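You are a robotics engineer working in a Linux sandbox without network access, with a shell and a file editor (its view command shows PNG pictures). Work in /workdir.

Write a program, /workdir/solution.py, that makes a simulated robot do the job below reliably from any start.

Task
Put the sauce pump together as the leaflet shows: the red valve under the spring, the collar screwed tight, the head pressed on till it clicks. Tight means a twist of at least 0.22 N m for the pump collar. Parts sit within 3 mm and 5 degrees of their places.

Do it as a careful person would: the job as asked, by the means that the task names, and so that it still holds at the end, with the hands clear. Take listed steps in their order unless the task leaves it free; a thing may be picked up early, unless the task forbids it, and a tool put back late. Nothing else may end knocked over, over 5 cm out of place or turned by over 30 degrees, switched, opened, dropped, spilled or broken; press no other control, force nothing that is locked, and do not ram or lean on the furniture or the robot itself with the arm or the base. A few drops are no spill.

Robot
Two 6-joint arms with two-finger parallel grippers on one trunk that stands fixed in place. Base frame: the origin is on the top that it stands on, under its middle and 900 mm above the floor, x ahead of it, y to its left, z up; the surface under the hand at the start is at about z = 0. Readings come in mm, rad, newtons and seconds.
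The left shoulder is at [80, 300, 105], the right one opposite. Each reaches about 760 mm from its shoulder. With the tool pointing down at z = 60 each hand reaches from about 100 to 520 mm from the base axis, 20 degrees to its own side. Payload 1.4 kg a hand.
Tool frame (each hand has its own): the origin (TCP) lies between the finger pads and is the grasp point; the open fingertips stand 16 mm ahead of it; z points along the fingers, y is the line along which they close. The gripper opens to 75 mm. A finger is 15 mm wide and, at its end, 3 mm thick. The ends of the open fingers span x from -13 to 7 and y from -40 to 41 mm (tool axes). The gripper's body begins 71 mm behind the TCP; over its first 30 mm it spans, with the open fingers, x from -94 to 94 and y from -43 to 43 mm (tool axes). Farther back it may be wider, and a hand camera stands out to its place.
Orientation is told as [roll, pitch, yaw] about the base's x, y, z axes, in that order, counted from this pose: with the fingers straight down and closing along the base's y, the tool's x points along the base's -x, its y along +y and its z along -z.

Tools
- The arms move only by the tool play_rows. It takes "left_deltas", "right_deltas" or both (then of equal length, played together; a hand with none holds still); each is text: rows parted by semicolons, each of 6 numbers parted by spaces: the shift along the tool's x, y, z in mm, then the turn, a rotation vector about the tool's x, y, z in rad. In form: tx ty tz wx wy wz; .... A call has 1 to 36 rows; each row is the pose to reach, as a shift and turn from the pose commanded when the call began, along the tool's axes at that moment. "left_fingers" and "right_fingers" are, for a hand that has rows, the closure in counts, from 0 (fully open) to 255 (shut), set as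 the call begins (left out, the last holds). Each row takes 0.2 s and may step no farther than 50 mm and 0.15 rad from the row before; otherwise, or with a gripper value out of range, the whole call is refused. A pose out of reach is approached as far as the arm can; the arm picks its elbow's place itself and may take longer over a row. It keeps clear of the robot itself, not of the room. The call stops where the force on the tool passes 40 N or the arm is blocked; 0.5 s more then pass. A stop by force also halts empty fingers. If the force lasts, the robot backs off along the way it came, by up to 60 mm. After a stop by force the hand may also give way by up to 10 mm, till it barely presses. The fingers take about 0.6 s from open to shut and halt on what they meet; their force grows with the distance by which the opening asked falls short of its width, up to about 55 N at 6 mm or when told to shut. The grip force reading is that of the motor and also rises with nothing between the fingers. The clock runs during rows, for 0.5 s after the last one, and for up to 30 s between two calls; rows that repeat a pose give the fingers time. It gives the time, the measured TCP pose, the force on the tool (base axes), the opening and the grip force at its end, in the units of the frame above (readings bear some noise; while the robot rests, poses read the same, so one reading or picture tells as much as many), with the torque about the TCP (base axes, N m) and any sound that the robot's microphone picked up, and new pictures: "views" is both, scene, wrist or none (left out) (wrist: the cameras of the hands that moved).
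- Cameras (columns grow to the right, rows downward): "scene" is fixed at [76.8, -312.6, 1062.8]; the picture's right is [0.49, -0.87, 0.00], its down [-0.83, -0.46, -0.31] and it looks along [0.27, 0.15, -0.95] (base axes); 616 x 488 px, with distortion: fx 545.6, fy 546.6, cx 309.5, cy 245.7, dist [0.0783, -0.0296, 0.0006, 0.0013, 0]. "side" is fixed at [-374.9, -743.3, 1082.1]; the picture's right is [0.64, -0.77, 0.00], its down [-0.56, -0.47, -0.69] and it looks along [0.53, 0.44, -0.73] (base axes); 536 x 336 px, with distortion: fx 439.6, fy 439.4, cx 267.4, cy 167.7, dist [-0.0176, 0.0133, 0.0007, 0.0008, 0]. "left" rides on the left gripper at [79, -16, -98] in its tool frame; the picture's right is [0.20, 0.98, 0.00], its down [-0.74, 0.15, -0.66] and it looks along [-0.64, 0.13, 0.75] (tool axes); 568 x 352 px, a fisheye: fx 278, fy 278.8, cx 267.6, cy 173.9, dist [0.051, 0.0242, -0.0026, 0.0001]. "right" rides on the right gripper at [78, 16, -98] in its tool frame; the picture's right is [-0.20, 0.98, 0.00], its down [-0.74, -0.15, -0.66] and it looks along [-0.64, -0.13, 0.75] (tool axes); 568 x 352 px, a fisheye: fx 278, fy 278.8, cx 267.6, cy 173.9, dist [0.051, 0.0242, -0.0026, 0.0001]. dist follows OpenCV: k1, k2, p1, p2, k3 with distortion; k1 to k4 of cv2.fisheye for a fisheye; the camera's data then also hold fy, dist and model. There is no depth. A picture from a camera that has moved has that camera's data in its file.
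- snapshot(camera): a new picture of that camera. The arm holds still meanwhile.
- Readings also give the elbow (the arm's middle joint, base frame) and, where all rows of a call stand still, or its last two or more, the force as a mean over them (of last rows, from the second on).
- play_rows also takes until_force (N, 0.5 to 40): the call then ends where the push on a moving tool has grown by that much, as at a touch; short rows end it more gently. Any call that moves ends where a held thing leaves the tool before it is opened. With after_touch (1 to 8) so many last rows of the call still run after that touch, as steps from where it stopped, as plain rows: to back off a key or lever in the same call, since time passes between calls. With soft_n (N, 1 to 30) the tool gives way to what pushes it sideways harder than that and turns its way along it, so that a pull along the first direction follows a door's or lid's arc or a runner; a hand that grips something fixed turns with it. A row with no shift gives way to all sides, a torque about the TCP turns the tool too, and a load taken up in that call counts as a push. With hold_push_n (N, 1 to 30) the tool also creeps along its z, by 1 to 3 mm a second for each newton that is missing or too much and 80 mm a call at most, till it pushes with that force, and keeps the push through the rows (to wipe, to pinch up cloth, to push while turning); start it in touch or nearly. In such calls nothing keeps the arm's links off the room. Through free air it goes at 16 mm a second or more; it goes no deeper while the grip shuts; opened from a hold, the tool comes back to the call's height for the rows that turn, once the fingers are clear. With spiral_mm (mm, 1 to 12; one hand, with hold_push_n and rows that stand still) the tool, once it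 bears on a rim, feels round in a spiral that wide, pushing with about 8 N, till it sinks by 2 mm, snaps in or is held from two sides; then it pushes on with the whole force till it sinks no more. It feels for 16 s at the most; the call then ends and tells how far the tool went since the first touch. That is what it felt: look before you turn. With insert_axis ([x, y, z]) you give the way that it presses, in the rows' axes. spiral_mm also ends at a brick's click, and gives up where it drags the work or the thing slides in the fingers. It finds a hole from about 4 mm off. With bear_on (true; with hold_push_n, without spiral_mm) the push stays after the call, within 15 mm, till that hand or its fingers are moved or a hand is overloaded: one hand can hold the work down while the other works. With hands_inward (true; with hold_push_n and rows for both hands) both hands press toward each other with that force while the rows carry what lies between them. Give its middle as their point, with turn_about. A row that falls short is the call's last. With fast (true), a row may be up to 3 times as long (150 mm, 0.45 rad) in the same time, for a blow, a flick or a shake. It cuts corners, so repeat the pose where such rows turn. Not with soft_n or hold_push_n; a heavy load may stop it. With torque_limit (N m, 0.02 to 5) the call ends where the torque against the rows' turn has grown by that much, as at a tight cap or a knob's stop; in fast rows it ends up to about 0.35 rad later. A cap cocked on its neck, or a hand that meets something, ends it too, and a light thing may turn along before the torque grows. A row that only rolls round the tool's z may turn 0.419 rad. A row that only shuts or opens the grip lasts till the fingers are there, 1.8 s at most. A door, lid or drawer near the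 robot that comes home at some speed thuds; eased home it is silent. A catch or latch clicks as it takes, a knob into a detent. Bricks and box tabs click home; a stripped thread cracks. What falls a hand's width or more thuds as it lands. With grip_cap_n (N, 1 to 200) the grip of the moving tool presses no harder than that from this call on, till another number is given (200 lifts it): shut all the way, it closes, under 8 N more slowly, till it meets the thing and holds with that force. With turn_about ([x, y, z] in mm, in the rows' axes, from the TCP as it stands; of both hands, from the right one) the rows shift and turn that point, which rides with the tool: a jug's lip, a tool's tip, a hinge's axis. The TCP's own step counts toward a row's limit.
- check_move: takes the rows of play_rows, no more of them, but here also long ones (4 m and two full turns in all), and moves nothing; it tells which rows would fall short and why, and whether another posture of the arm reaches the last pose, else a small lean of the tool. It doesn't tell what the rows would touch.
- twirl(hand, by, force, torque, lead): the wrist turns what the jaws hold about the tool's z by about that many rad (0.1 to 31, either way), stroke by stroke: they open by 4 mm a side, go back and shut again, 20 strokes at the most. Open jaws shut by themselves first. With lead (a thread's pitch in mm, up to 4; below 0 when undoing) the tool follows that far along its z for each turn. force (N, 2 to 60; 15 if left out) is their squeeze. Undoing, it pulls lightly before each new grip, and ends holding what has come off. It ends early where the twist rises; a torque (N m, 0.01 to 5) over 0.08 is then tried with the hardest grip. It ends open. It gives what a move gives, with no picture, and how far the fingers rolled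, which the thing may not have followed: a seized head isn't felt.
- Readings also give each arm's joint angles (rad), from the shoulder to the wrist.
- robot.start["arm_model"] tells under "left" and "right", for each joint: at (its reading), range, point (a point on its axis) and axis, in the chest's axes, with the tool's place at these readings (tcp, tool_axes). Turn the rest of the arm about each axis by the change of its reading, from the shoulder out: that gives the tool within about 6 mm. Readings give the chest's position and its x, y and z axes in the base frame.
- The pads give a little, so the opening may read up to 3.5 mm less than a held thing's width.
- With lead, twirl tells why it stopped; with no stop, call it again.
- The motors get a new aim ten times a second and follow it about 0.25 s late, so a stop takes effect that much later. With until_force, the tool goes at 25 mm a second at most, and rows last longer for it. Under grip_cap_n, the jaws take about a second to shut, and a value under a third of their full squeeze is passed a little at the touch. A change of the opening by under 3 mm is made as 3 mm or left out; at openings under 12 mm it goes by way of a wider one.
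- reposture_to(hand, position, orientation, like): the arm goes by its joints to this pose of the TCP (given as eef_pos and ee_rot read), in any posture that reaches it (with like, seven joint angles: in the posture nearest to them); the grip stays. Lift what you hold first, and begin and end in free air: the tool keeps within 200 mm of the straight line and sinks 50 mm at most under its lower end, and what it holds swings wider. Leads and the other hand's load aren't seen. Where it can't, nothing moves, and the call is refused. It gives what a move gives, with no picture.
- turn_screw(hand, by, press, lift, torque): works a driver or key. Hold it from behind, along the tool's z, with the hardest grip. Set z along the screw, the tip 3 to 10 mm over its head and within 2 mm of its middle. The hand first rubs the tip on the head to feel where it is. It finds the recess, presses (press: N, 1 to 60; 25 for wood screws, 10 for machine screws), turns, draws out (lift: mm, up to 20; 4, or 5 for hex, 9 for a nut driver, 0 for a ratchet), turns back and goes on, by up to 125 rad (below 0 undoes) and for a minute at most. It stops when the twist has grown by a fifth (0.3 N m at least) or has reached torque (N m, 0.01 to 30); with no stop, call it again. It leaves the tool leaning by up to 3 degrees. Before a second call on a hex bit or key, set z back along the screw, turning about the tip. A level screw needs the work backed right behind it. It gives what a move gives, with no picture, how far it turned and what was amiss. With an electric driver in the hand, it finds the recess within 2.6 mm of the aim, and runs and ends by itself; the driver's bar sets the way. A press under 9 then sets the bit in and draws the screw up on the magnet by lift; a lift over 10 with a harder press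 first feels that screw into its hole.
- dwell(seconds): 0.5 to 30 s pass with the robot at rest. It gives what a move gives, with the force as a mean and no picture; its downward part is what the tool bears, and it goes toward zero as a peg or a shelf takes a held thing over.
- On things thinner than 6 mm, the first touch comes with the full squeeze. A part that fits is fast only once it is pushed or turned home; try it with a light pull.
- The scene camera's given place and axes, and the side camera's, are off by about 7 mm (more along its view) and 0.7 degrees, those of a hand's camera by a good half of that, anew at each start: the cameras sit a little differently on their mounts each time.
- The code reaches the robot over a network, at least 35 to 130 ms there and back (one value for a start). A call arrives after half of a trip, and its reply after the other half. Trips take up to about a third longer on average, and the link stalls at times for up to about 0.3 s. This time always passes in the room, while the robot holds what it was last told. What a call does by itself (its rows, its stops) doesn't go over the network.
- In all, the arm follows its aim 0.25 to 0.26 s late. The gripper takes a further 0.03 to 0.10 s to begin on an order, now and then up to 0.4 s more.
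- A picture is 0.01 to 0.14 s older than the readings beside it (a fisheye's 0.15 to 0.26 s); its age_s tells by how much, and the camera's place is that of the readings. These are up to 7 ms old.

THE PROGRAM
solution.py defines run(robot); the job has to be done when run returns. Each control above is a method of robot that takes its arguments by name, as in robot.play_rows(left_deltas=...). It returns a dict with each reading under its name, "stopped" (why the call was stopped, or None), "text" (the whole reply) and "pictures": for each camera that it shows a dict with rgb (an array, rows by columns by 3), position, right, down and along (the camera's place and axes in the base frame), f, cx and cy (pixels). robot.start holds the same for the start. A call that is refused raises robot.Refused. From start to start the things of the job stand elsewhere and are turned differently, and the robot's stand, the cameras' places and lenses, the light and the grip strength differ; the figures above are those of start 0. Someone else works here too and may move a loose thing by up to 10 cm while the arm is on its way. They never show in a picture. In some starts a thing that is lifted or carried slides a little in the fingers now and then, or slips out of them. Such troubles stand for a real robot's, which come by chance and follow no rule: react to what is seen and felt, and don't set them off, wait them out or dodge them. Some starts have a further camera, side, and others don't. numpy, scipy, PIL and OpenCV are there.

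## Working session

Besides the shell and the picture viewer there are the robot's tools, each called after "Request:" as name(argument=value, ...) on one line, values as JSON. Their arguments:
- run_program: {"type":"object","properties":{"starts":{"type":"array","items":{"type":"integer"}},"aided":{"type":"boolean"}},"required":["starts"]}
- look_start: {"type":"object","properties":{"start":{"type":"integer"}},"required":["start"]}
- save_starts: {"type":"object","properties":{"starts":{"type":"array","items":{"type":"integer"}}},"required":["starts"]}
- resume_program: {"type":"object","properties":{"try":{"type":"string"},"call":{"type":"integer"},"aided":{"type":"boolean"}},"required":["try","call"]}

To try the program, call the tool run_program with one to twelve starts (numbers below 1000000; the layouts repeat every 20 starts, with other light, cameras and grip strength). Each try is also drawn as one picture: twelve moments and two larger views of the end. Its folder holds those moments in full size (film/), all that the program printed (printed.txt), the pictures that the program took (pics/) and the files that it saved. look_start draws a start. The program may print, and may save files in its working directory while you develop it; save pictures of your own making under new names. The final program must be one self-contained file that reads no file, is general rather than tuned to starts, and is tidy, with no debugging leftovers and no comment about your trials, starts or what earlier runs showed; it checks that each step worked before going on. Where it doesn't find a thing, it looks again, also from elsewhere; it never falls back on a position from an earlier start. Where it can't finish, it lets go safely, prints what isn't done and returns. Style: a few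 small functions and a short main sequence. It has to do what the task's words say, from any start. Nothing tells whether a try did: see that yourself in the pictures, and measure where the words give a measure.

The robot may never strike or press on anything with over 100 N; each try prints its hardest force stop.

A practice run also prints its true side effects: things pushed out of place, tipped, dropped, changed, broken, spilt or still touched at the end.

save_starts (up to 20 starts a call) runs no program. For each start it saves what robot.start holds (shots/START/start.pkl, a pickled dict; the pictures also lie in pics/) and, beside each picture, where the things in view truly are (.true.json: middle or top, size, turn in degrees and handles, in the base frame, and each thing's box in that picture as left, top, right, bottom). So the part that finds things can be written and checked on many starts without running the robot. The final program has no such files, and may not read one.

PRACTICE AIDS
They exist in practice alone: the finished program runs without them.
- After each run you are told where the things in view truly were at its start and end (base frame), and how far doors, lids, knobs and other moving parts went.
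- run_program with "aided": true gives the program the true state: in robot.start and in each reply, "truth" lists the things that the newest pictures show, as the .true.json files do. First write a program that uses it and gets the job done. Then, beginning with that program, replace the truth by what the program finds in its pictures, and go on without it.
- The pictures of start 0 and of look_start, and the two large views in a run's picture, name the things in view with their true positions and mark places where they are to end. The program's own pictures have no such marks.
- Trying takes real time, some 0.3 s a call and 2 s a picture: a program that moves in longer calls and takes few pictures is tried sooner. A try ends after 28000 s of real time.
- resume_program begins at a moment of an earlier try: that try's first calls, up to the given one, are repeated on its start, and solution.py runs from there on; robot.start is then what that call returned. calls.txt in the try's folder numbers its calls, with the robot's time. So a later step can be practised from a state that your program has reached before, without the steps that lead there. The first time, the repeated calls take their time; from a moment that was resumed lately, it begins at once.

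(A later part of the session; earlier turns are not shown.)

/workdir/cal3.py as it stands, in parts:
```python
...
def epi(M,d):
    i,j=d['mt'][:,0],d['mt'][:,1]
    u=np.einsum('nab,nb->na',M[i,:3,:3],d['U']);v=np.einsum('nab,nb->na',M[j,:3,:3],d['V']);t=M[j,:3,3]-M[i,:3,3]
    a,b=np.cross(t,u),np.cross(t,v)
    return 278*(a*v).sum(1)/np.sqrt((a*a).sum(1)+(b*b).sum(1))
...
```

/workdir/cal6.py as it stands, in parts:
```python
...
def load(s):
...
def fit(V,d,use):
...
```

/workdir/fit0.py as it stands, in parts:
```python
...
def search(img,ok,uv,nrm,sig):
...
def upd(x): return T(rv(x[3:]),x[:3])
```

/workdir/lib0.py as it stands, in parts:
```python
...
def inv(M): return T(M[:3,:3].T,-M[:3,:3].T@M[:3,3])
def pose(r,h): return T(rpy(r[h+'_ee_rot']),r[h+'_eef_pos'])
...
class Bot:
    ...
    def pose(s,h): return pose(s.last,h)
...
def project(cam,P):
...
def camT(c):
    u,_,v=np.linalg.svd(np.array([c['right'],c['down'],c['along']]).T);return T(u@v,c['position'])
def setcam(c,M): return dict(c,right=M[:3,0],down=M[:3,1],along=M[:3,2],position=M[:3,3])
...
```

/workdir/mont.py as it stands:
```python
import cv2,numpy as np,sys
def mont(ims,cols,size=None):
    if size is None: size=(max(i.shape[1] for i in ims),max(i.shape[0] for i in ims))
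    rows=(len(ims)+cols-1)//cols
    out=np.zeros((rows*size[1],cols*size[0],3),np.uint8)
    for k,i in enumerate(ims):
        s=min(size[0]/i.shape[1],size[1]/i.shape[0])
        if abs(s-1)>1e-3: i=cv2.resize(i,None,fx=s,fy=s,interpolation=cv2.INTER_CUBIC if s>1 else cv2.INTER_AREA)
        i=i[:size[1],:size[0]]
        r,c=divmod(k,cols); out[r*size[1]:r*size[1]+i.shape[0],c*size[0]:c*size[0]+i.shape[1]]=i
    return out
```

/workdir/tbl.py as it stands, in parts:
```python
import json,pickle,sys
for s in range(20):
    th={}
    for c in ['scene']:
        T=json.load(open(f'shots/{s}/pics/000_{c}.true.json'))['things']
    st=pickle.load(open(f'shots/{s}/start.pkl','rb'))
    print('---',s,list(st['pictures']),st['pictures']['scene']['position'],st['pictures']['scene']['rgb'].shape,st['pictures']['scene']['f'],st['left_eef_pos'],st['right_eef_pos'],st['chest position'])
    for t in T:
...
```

```bash
cd /workdir; cat > cal7.py <<'E'
from cal6 import *
from scipy.sparse import lil_matrix
s=int(sys.argv[1]);V,d=pickle.load(open(f'cal6_{s}.pkl','rb'))
B=fit(V,d,['off','mount','play','sag']);n=len(V)
def m(x):
    x=x.reshape(-1,6);M=np.tile(np.eye(4),(n,1,1));M[:,:3,:3]=Rot.from_rotvec(x[:,3:]).as_matrix();M[:,:3,3]=x[:,:3];return B@M
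sc=np.tile([3,3,3,.01,.01,.01],n);y=0*sc
S=lil_matrix((len(d['mt'])+6*n,6*n))
for k,(i,j) in enumerate(d['mt']): S[k,6*i:6*i+6]=1;S[k,6*j:6*j+6]=1
for k in range(6*n): S[len(d['mt'])+k,k]=1
for c in(3,1.5,.7,.5,.4):
    e=epi(m(y*sc),d);w=1/(1+(e/c)**2)
    y=least_squares(lambda y:np.r_[w*epi(m(y*sc),d),y*.5],y,max_nfev=5,jac_sparsity=S).x
M=m(y*sc);e=epi(M,d);print(np.median(np.abs(e)),np.mean(np.abs(e)<1))
for v,a,b in zip(V,B,M):
    print(v['h'][0],v['q'],v['d'].astype(int),(b[:3,3]-a[:3,3]).round(1),np.degrees(ik(v['h'],b@inv(v['X']))-ik(v['h'],a@inv(v['X']))),v['c']['age_s'])
E
python3 cal7.py 9 | tr -s ' ' | awk 'NR<=18 || (NR>26 && NR<=38)'
```

```text
['off', 'mount', 'play', 'sag'] 0.590
 [-0.01 1.07 -0.02 1.57 2.5 -4.7 ] [ 0.39 1.6 -0.55 -0.02 0.02 0.1 ] [-0.05 0. 0.11 -0.07 -0.2 -0.18] [ 0.19 -1.7 0.62]
 [ 1.26 1.12 0.43 -0.55 2.31 -1.35] [-0.38 0.31 0.9 -0.36 -0.13 -0.13] [-0.04 -0.08 0.01 -0.07 -0.11 -0.21] [0.26 0.59 0.15]
0.23015933799208685 0.7656
l [0.64 0.21 1.35 1.36 1.69 0.56] [ 1 1 -1 1 1 1] [-2.4 -0.3 0.9] [ 0.21 -0.38 0.33 0.04 -0.3 0.21] 0.215
l [ 1.05 -0.1 1.63 1.03 1.43 -0.11] [ 1 -1 1 -1 -1 -1] [-0.1 -0. -0.3] [ 0.03 -0.15 0.19 -0.23 -0.09 -0.06] 0.193
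l [ 0.66 0.27 1.27 1.1 1.4 -0.48] [-1 1 -1 1 -1 -1] [0.8 0.2 0.4] [-0.16 0.14 -0.31 0.14 -0.19 -0.01] 0.185
l [1.16 0.22 1.31 1.12 1.69 0.28] [ 1 -1 1 1 1 1] [-0.9 -1.7 0.7] [ 0.25 0.26 -0.51 0.11 -0.09 0.06] 0.186
l [0.82 0.25 1.27 1.22 1.71 0.48] [-1 1 -1 1 1 1] [-1. 0.2 0.8] [ 0.03 -0.18 0.07 0.14 -0.06 0.22] 0.188
l [ 0.73 -0.23 1.6 1.27 1.49 -0.1 ] [-1 -1 1 1 -1 -1] [-2.2 1.6 0.3] [ 0. -0.64 0.36 0.05 -0.25 -0. ] 0.203
l [0.87 0.5 1.07 1.04 1.5 0.07] [ 1 1 -1 -1 1 1] [ 1. -1.7 0.4] [-0. 0.55 -0.94 0.36 0.03 0.2 ] 0.194
l [ 0.85 0.07 1.59 1.43 1.56 -0.19] [-1 -1 1 1 1 -1] [-0.8 -0.3 0.5] [ 0.14 -0.12 -0.07 0.05 -0.16 0.06] 0.196
l [0.65 0.38 1.19 1.25 1.64 0.24] [-1 1 -1 -1 1 1] [-0.3 -0.4 0.9] [ 0.03 0.07 -0.29 0.24 -0.18 0.06] 0.197
l [0.96 0.72 0.64 1.34 1.69 0.29] [ 1 1 -1 1 1 1] [-1.2 -2.2 1.4] [ 0.22 1.09 -2.26 1.26 -0.21 0.25] 0.189
l [ 0.58 -0.01 1.72 0.94 1.34 -0.35] [-1 -1 1 -1 -1 -1] [-0.2 -0.3 -0.3] [-0.01 -0.01 0.08 -0.09 -0.1 0.12] 0.191
l [ 0.97 0.44 0.97 1.18 1.5 -0.03] [ 1 1 -1 1 1 1] [-0.1 -1.8 1.1] [ 0.11 0.45 -0.96 0.36 -0.18 0.12] 0.216
l [ 0.8 0.09 1.65 0.69 1.43 -0.4 ] [-1 -1 1 -1 -1 -1] [ 0.4 -0.6 -0.6] [-0.03 0.23 -0.14 -0. -0.06 0.11] 0.185
l [0.94 0.12 1.41 1.31 1.59 0.26] [ 1 1 -1 1 1 1] [-0.6 0.4 0.9] [-0.03 -0.13 -0.06 0.17 -0.12 0.11] 0.196
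r [ 0.45 -0.53 2.05 1.09 1.6 -0.03] [ 1 -1 1 -1 1 -1] [ 0.5 0.1 -1.3] [ 0.04 0. 0.3 -0.34 0.05 -0.04] 0.259
r [ 0.79 -0.3 1.62 1.35 1.62 -0.1 ] [ 1 1 -1 1 1 -1] [ 0.2 0. -0.9] [ 0.08 -0.13 0.28 -0.29 0.16 -0.03] 0.261
r [ 0.08 -0. 1.53 1.35 1.49 -0.19] [-1 1 -1 1 -1 -1] [ 0.3 -0.2 -0.3] [-0.05 0.08 0.02 -0.02 -0.01 -0.02] 0.239
r [ 0.77 0.22 1.33 1.23 1.46 -0.19] [ 1 1 -1 -1 -1 0] [0.8 2. 0. ] [ 0.25 0.64 -0.73 0.34 0.25 -0.02] 0.241
r [-0.11 -0.24 1.85 1.36 1.65 0.54] [-1 -1 1 1 1 1] [ 0.1 0.3 -0.7] [-0.09 -0.06 0.26 -0.18 -0.18 0.15] 0.261
r [ 0.39 -0.44 1.87 1.31 1.23 -0.53] [ 1 -1 1 -1 -1 -1] [-1. 0.6 -0.9] [ 0.26 -0.27 0.36 -0.3 0.27 0.43] 0.237
r [0.78 0.01 1.63 1.46 1.57 0.52] [ 1 1 -1 1 1 1] [ 0.3 1.6 -1.4] [ 0.22 0.22 0.03 -0.34 0.13 0.19] 0.258
r [ 0.6 -0.14 1.68 1.27 1.66 0.17] [-1 -1 1 -1 1 -1] [ 0.5 0.7 -0.6] [ 0.12 0.1 0.02 -0.19 0.12 0.03] 0.26
r [ 0.66 -0.1 1.64 1.24 1.73 0.46] [ 1 1 -1 -1 1 1] [ 1.3 0.8 -0.9] [-0.02 0.28 -0.07 -0.18 0.12 0. ] 0.229
r [ 0.14 -0.22 1.85 1.09 1.84 0.61] [-1 -1 1 -1 1 1] [ 2.3 -0.2 -1. ] [-0.26 0.36 -0.02 -0.39 -0.17 0.02] 0.231
r [ 0.69 -0.02 1.54 1.45 1.67 0.26] [ 1 1 -1 1 -1 -1] [ 0.5 0.5 -0.8] [ 0.01 0.08 0.07 -0.21 0.05 0.01] 0.255
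r [ 0.68 -0.33 1.7 1.45 1.74 0.53] [-1 -1 1 1 1 1] [-1.1 -0.2 -0.9] [ 0.26 -0.27 0.36 -0.14 0.09 0.08] 0.234
```

```bash
cd /workdir; python3 -c "
from mont import *
from lib0 import *
R=pickle.load(open('cal5.pkl','rb'))
A,x,mount=R[9]
print([(i,v['h'][0],v['tag'],v.get('op')) for i,v in enumerate(A) if v['tag']!='cal'])
print(mount['left'].round(4),mount['right'].round(4))
B=[v for v in A if v['tag']!='cal'][2:]
ims=[v['c']['rgb'][::-1,::-1,::-1].copy() for v in B]
cv2.imwrite('v/a.png',mont(ims[:9]+ims[-2:],3,(568,352)))
"
```

```text
[(0, 'r', None, 75.0), (1, 'l', None, 75.0), (19, 'l', None, 75.0), (20, 'r', 'side', 75.0), (21, 'r', 'side', 75.0), (22, 'r', 'side', 75.0), (23, 'l', 'fing', 49.9), (24, 'r', None, 75.0), (25, 'l', 'fing', 25.1), (26, 'r', None, 75.0), (27, 'l', 'fing', 0.0), (28, 'r', None, 75.0)]
[[ 2.03400e-01 -7.39000e-01 -6.42300e-01  7.80671e+01]
 [ 9.79100e-01  1.53000e-01  1.34100e-01 -1.64414e+01]
 [-8.00000e-04 -6.56100e-01  7.54700e-01 -9.75620e+01]
 [ 0.00000e+00  0.00000e+00  0.00000e+00  1.00000e+00]] [[-2.03300e-01 -7.38000e-01 -6.43500e-01  7.91020e+01]
 [ 9.79100e-01 -1.54600e-01 -1.32100e-01  1.71981e+01]
 [-2.00000e-03 -6.56900e-01  7.54000e-01 -9.81621e+01]
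 [ 0.00000e+00  0.00000e+00  0.00000e+00  1.00000e+00]]
```

View /workdir/v/a.png

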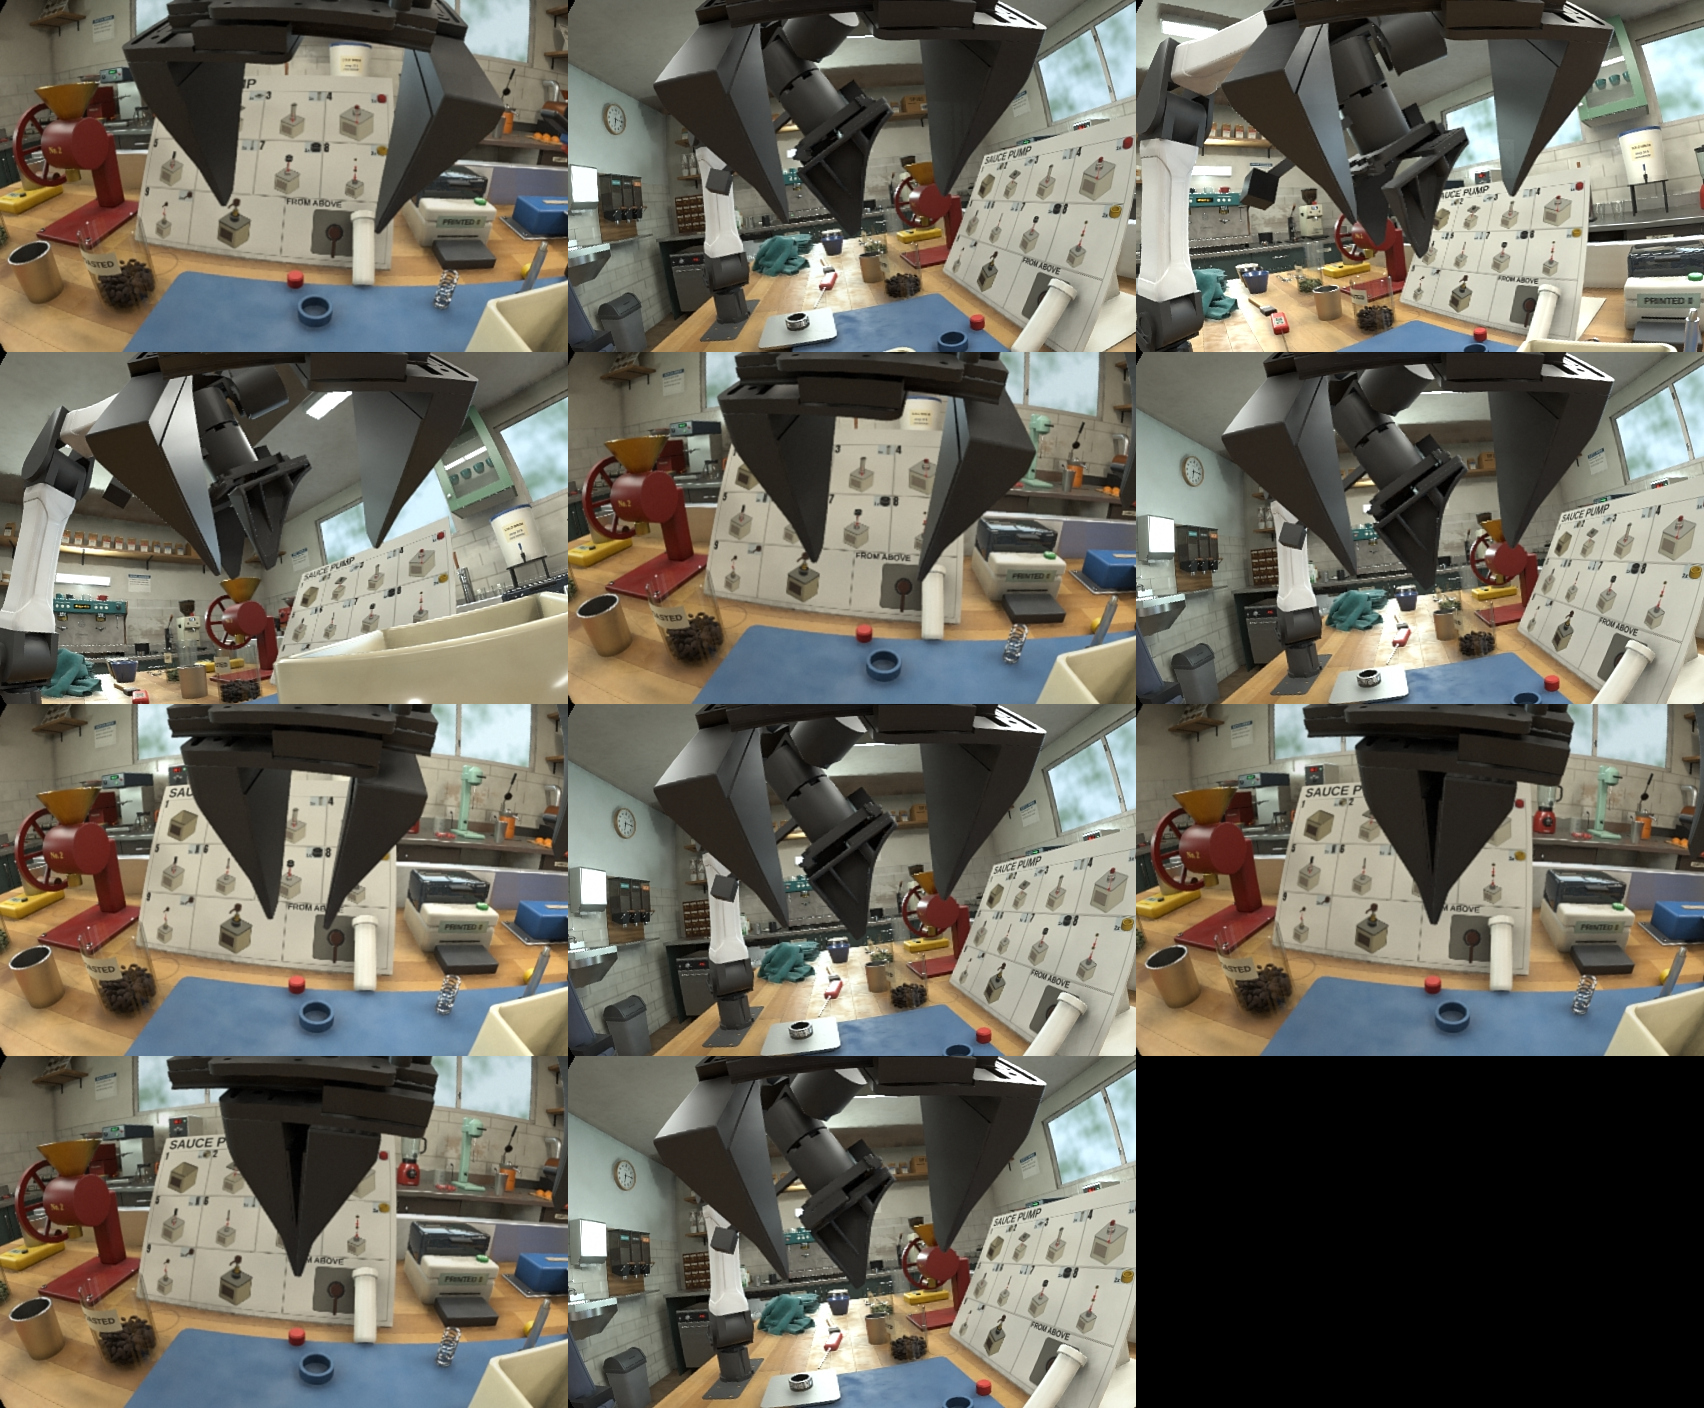

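```bash
cd /workdir; python3 -c "
from mont import *
from lib0 import *
R=pickle.load(open('cal5.pkl','rb'))
A,x,mount=R[9]
def z(im,x0,y0,w,h,k):
    o=cv2.resize((255*(im[y0:y0+h,x0:x0+w,::-1]/255.)**.55).astype(np.uint8),None,fx=k,fy=k,interpolation=cv2.INTER_CUBIC)
    for u in range((x0//20+1)*20,x0+w,20): cv2.putText(o,str(u),(int((u-x0+.5)*k)-10,12),0,.4,(0,0,255));o[14:24,int((u-x0+.5)*k)]=(0,0,255)
    for u in range((y0//20+1)*20,y0+h,20): cv2.putText(o,str(u),(0,int((u-y0+.5)*k)),0,.4,(0,0,255));o[int((u-y0+.5)*k),22:34]=(0,0,255)
    return o
a=z(np.max([v['c']['rgb'] for v in A if v['h']=='left' and v['tag']=='cal'],0),40,100,440,252,3)
b=z(A[28]['c']['rgb'],220,100,160,252,3)
c=z(A[27]['c']['rgb'],150,120,240,232,3);d=z(A[21]['c']['rgb'],200,80,280,232,3)
o=np.zeros((1460,1800,3),np.uint8);o[:756,:1320]=a;o[:756,1320:]=b;o[760:1456,:720]=c;o[760:1456,740:1580]=d
cv2.imwrite('v/a.png',o)
"
```

```text
(no output)
```

View /workdir/v/a.png

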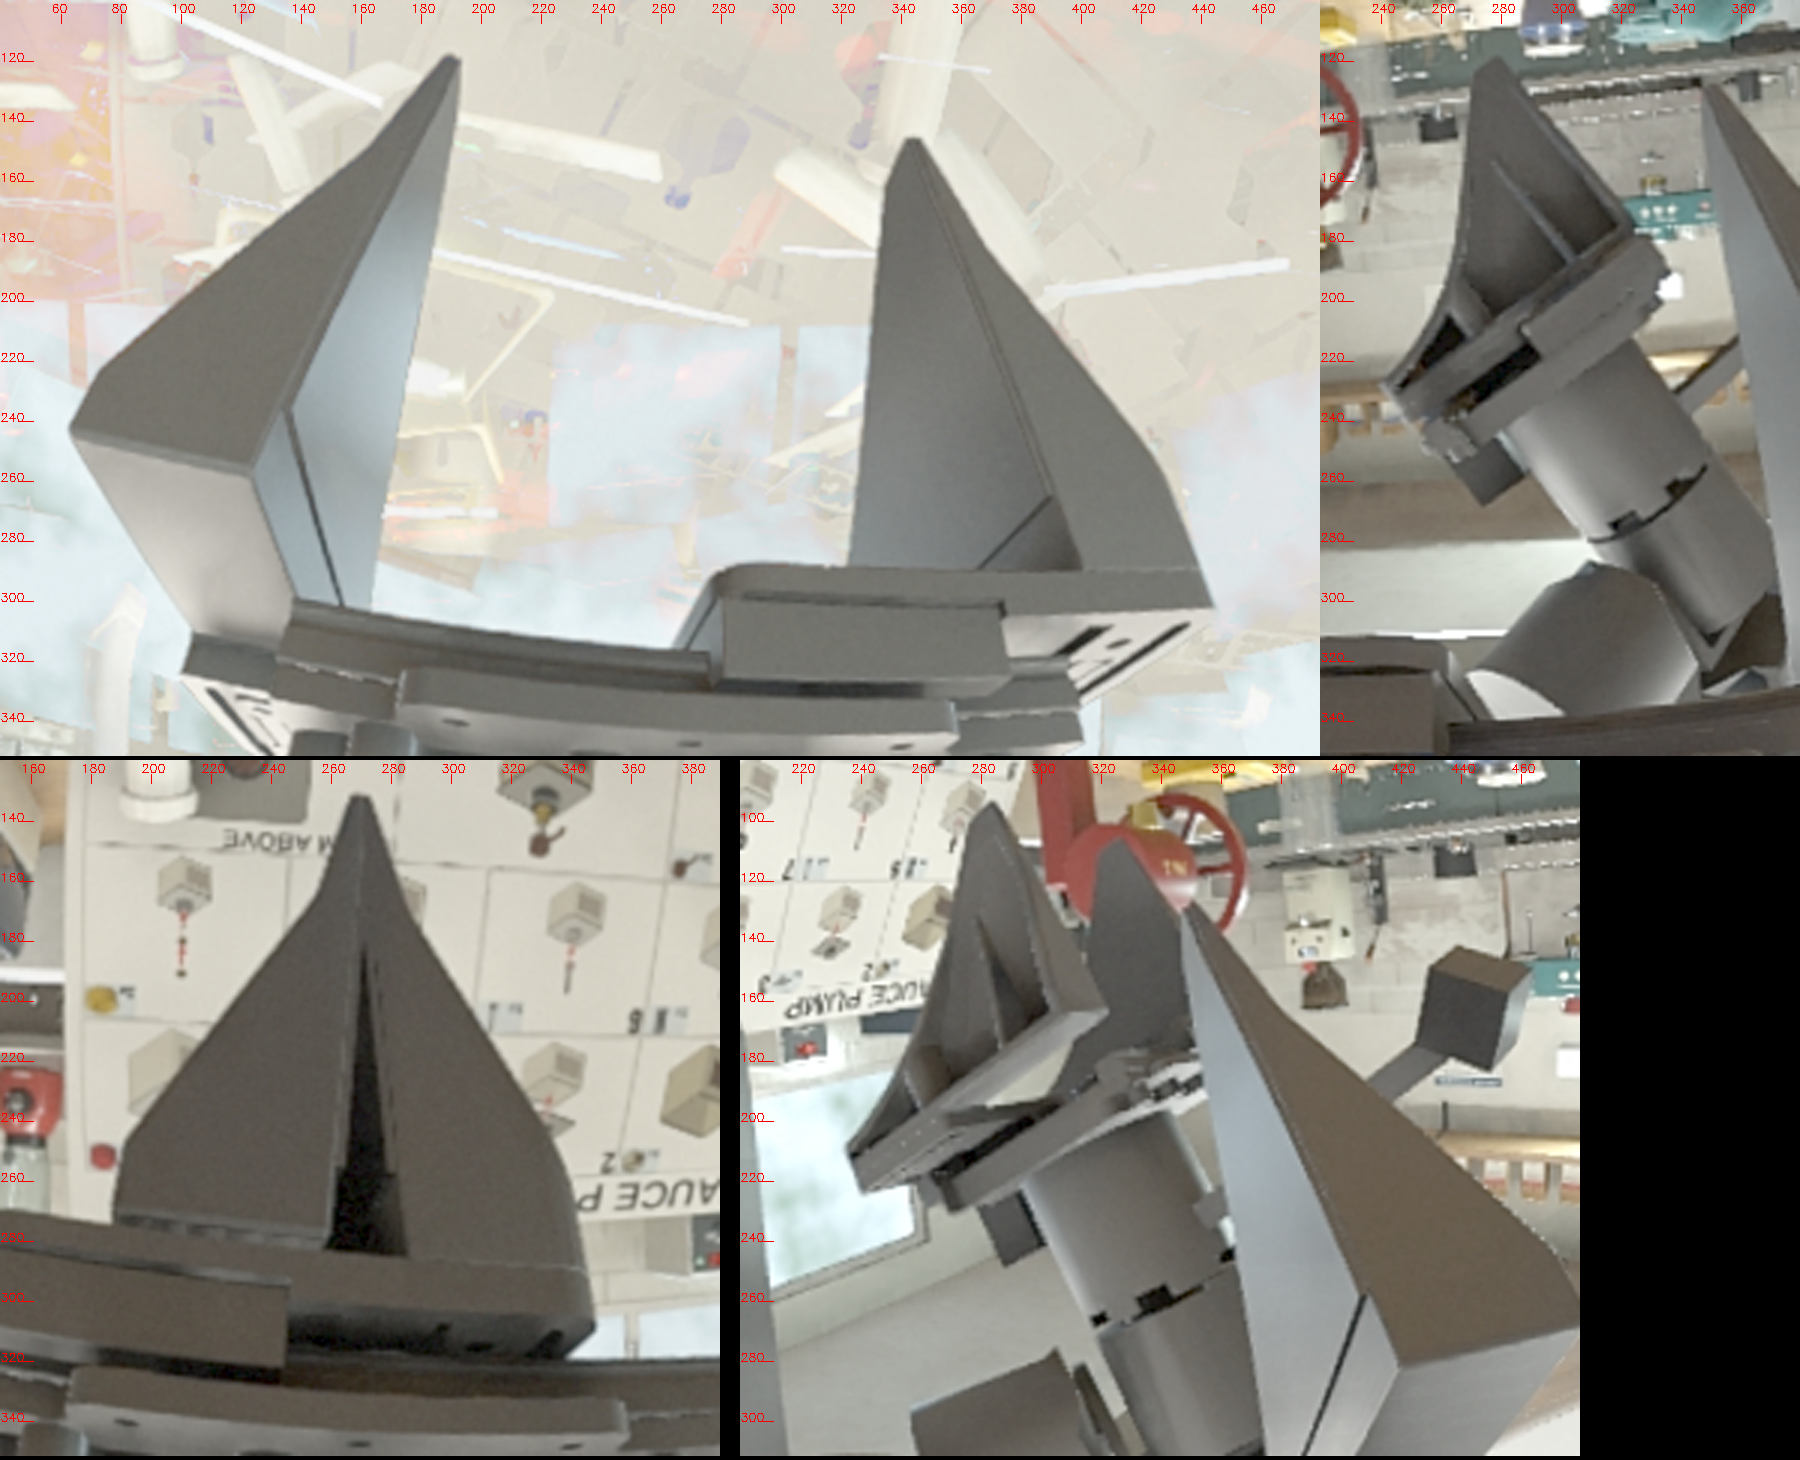

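```bash
cd /workdir; cat > fing.py <<'E'
from fit0 import *
from mont import *
np.set_printoptions(precision=2,suppress=True,linewidth=160)
D=[]
for run,ss in(('005',(1,3,9)),('006',(2,9,16,19))):
  for s in ss:
    L=pickle.load(open(f'runs/{run}_start{s}/log.pkl','rb'))
    for h in('left','right'):
        R=[r for r in L[1:] if h in r.get('pictures',{}) and 'time_s' in r];O=[r for r in R if r[h+'_opening']>74]
        c=O[0]['pictures'][h];X=inv(pose(O[0],h))@camT(c)
        if s==9: print(X[:3,3],np.array([(inv(pose(r,h))@camT(r['pictures'][h]))[:3,3] for r in O]).std(0))
        im=[(75,np.max([r['pictures'][h]['rgb'] for r in O],0))]+[(r[h+'_opening'],r['pictures'][h]['rgb']) for r in R if r[h+'_opening']<74]
        D.append((h,c,X,[(g,cv2.GaussianBlur((255*(i/255.)**2.2).astype(np.float32),(0,0),.7),i) for g,i in im]))
def model(p,g):
    xa,ta,xb,tb,zb,xc,tc,xd,xe,ze,xf=p;o=[]
    for s in(1,-1):
        segs=[((xa,ta,16),(xb,tb,zb),8),((xb,tb,zb),(xc,tc,-38),14),((xa,0,16),(xa,ta,16),2)]
        if g>20: segs+=[((xd,0,16),(xe,0,ze),4),((xe,0,ze),(xf,0,-45),16)]
        for a,b,n in segs:
            a,b=(np.array(a)+[0,g/2,0])*[1,s,1],(np.array(b)+[0,g/2,0])*[1,s,1];t=np.linspace(.15,.85,n)[:,None];o.append((a+t*(b-a),np.tile((b-a)/np.linalg.norm(b-a),(n,1))))
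    return np.vstack([a for a,b in o]),np.vstack([b for a,b in o])
p=np.array([4,3,7,6,-6,14,20,-4,-8,8,-40.]);x=np.r_[p,np.zeros(6*len(D))];sc=np.array([2.5]*3+[.004]*3);ok=np.ones((352,568),np.float32)
for sg in(10,8,6,4,3,2,1.5,1.5):
    obs=[]
    for k,(h,c,X,ims) in enumerate(D):
        for g,im,_ in ims:
            P,Tn=model(x[:11],g);cc=setcam(c,X@upd(x[11+6*k:17+6*k]*sc));uv=project(cc,P);t=project(cc,P+Tn)-uv;n=t[:,::-1]*[1,-1]/np.linalg.norm(t,axis=1,keepdims=True)
            d,w=search(np.minimum(im,120)*.25,ok,uv,n,sg);obs.append((k,g,uv,n,d,w))
    def f(x):
        return np.concatenate([w*(((project(setcam(D[k][1],D[k][2]@upd(x[11+6*k:17+6*k]*sc)),model(x[:11],g)[0])-uv)*n).sum(1)-d) for k,g,uv,n,d,w in obs]+[x[11:]*.5*sg/1.5,(x[:11]-p)*.02*sg])
    r=least_squares(f,x,loss='soft_l1',f_scale=sg/3,max_nfev=4);x=r.x
    print(x[:11],np.median(np.abs(r.fun)))
E=x[11:].reshape(-1,6)*sc;print(np.c_[E[:,:3],np.degrees(E[:,3:])])
ims=[]
for k in(0,1,8,9):
  h,c,X,I=D[k]
  for g,_,i in (I[:1]+I[2:] if k==8 else I[:1]):
    im=cv2.resize(i[100:300,40:500,::-1],None,fx=2,fy=2)
    for u in project(setcam(c,X@upd(E[k])),model(x[:11],g)[0]): cv2.circle(im,tuple(int(round(a)) for a in (u-[40,100]+.25)*2),1,(0,255,0),-1)
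    ims.append(im)
cv2.imwrite('v/a.png',mont(ims,2))
E
time python3 fing.py
```

```text
[ 77.86 -16.57 -97.77] [0.25 0.36 0.19]
[ 79.69  16.62 -98.58] [0.17 0.57 0.21]
[ 77.84 -16.72 -97.34] [0.31 0.46 0.17]
[ 79.49  16.1  -98.37] [0.3  0.58 0.27]
[  6.67   3.93   6.89   6.99  -6.63   8.19  16.37  -3.58  -8.98   8.63 -41.49] 1.31020741988703
[  6.59   3.73   6.97   6.66  -6.72   8.56  16.56  -3.53  -9.09   8.69 -41.71] 0.8096061743565319
[  5.67   2.49   6.69   6.35 -10.51   7.38  16.9   -4.72 -13.47   8.7  -47.18] 0.3977333668384242
[  5.96   2.51   7.11   6.22 -10.92   7.7   16.81  -4.6  -13.89   8.75 -48.82] 0.3471900033762329
[  5.96   2.51   7.11   6.22 -10.92   7.7   16.81  -4.6  -13.89   8.75 -48.82] 0.3411364257335663
[  5.96   2.51   7.11   6.22 -10.92   7.7   16.81  -4.6  -13.89   8.75 -48.82] 0.32632195949554443
[  6.49   2.31   7.64   6.37 -11.61   8.13  16.88  -5.27 -13.63   7.96 -50.55] 0.23385887540203087
[  6.76   2.22   7.54   6.55 -11.45   8.46  16.76  -5.74 -14.22   6.92 -50.08] 0.23522043851518934
[[-2.15 -5.39 -0.95  0.11  0.12 -0.58]
 [ 0.39 -3.59  3.14  0.05 -0.14 -0.41]
 [ 0.38 -3.35 -0.35  0.01 -0.02  0.04]
 [ 0.86 -1.01  1.49  0.21  0.23  0.72]
 [ 0.54  0.68  1.56 -0.06  0.15 -0.24]
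 [-0.87 -4.59  7.39 -0.26 -0.14  0.32]
 [ 3.98 -2.5   5.69  0.07 -0.28 -0.06]
 [ 5.07  0.1  -6.13  0.71 -0.09  1.12]
 [ 1.28  1.65  1.56  0.25 -0.23 -0.28]
 [-0.96 -4.5   6.7  -0.29  0.11  0.31]
 [ 2.71 -1.89  4.16  0.1   0.11  0.  ]
 [-2.84  0.22  0.4  -0.01  0.19  0.47]
 [ 5.04 -2.62  6.78  0.09  0.11 -0.03]
 [ 3.6  -0.09  0.47 -0.29  0.11 -0.16]]
real	0m7.602s
user	0m9.104s
sys	0m0.133s
```

View /workdir/v/a.png

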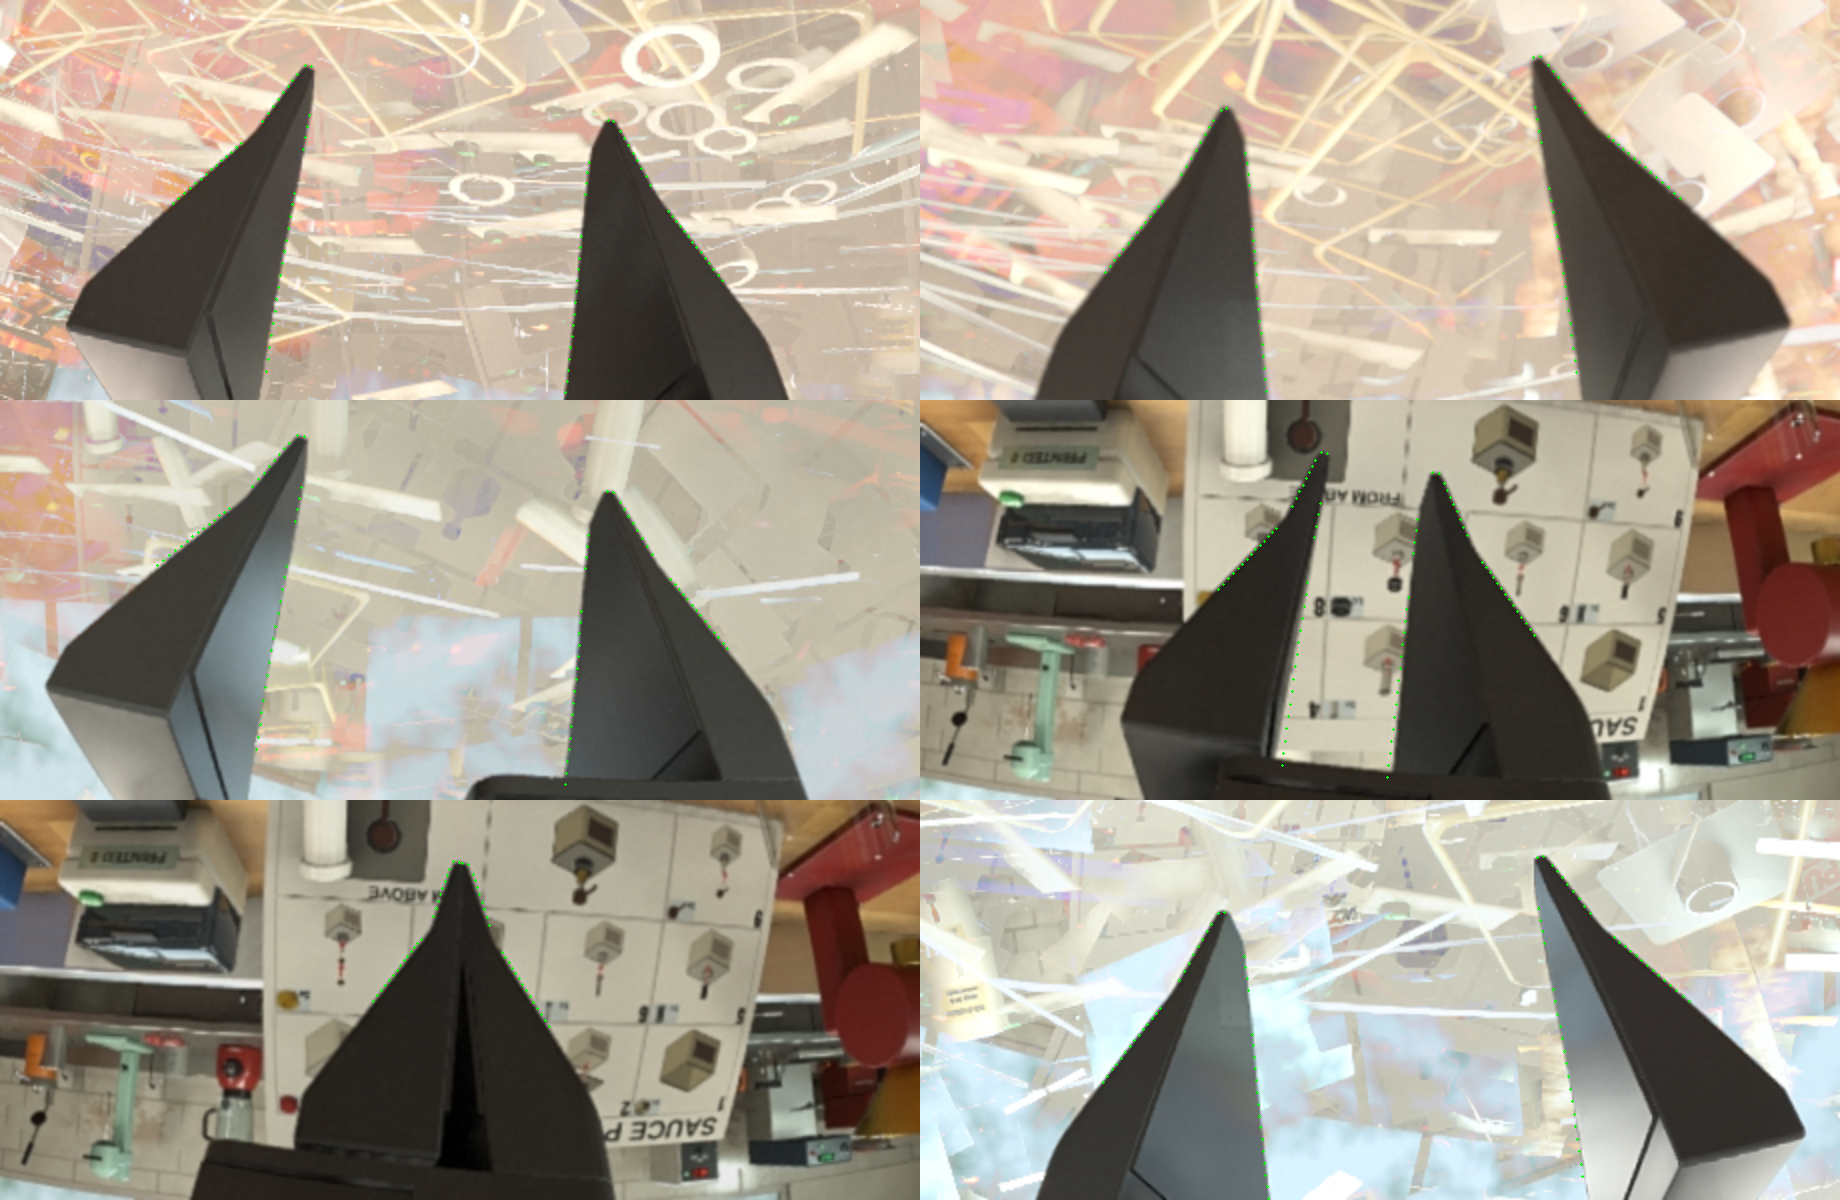

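```bash
cd /workdir; python3 - <<'E'
s=open('fing.py').read()
s=s.replace("def model(p,g):","""for s in range(20):
    r=pickle.load(open(f'shots/{s}/start.pkl','rb'))
    for h in('left','right'):
        c=r['pictures'][h];i=c['rgb'];D.append((h,c,inv(pose(r,h))@camT(c),[(75,cv2.GaussianBlur((255*(i/255.)**2.2).astype(np.float32),(0,0),.7),i)]))
print(np.mean([d[2] for d in D if d[0]=='left'],0).round(4).tolist(),np.std([d[2] for d in D if d[0]=='left'],0))
def model(p,g):""")
s=s.replace("xa,ta,xb,tb,zb,xc,tc,xd,xe,ze,xf=p","xa,ta,xb,tb,zb,xc,tc,xd,xe,ze,xf,yf,zt=p").replace(",16),(x",",zt),(x").replace("ta,16)","ta,zt)").replace("(xf,0,-45),16)","(xf,yf,-45),16)")
s=s.replace("[4,3,7,6,-6,14,20,-4,-8,8,-40.]","[6.7,2.2,7.5,6.5,-11,8.5,17,-5,-13,7,-50.,2,16]").replace("x[:11]","x[:13]").replace("11+6*k:17+6*k","13+6*k:19+6*k").replace("x[11:]","x[13:]")
s=s.replace("if g>20","if g>40").replace("print(np.c_[E[:,:3],np.degrees(E[:,3:])])","print(E.mean(0),E.std(0),np.median(E,0),[np.median(E[k::2],0) for k in(0,1)])").replace("max_nfev=4","max_nfev=8,x_scale='jac'").replace("*.02*sg","*.002*sg")
open('fing.py','w').write(s)
E
time python3 fing.py | tail -9
```

```text
[  7.26   1.6    7.07   6.87 -13.36   6.87  17.4   -6.21 -14.78   5.24 -55.43   1.7   12.83] 0.38014322618123664
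[  6.41   2.33   6.83   6.76 -13.38   6.56  17.44  -6.49 -17.33   2.3  -55.93   1.71  13.61] 0.2542754792465976
[  6.36   2.35   6.78   6.86 -13.33   6.64  17.39  -6.46 -19.39  -0.52 -56.11   1.8   13.8 ] 0.21175014865978986
[  6.15   2.44   6.55   6.91 -12.86   6.66  17.31  -6.47 -19.63  -0.84 -57.2    2.08  14.14] 0.15969701947976098
[  6.15   2.5    6.6    6.91 -12.89   6.89  17.12  -6.34 -18.85  -0.03 -57.06   2.09  14.21] 0.12972884510400348
[  5.99   2.58   6.57   6.94 -12.81   7.08  16.93  -6.16 -18.65   0.43 -57.1    2.12  14.51] 0.1166931785351633
[  5.91   2.61   6.56   6.94 -12.79   7.19  16.8   -6.07 -18.55   0.69 -57.18   2.14  14.63] 0.1156610723594378
[  5.94   2.6    6.57   6.93 -12.85   7.23  16.75  -6.11 -18.63   0.53 -57.09   2.13  14.53] 0.11710375783426179
[0.65 0.22 0.16 0.   0.   0.  ] [2.42 2.42 3.71 0.   0.   0.  ] [ 0.53 -0.09  0.1   0.    0.   -0.  ] [array([ 1.13, -0.16,  0.38,  0.  , -0.  , -0.  ]), array([-0.31,  0.87, -0.61,  0.  ,  0.  ,  0.  ])]
real	3m36.261s
user	3m48.039s
sys	0m0.569s
```

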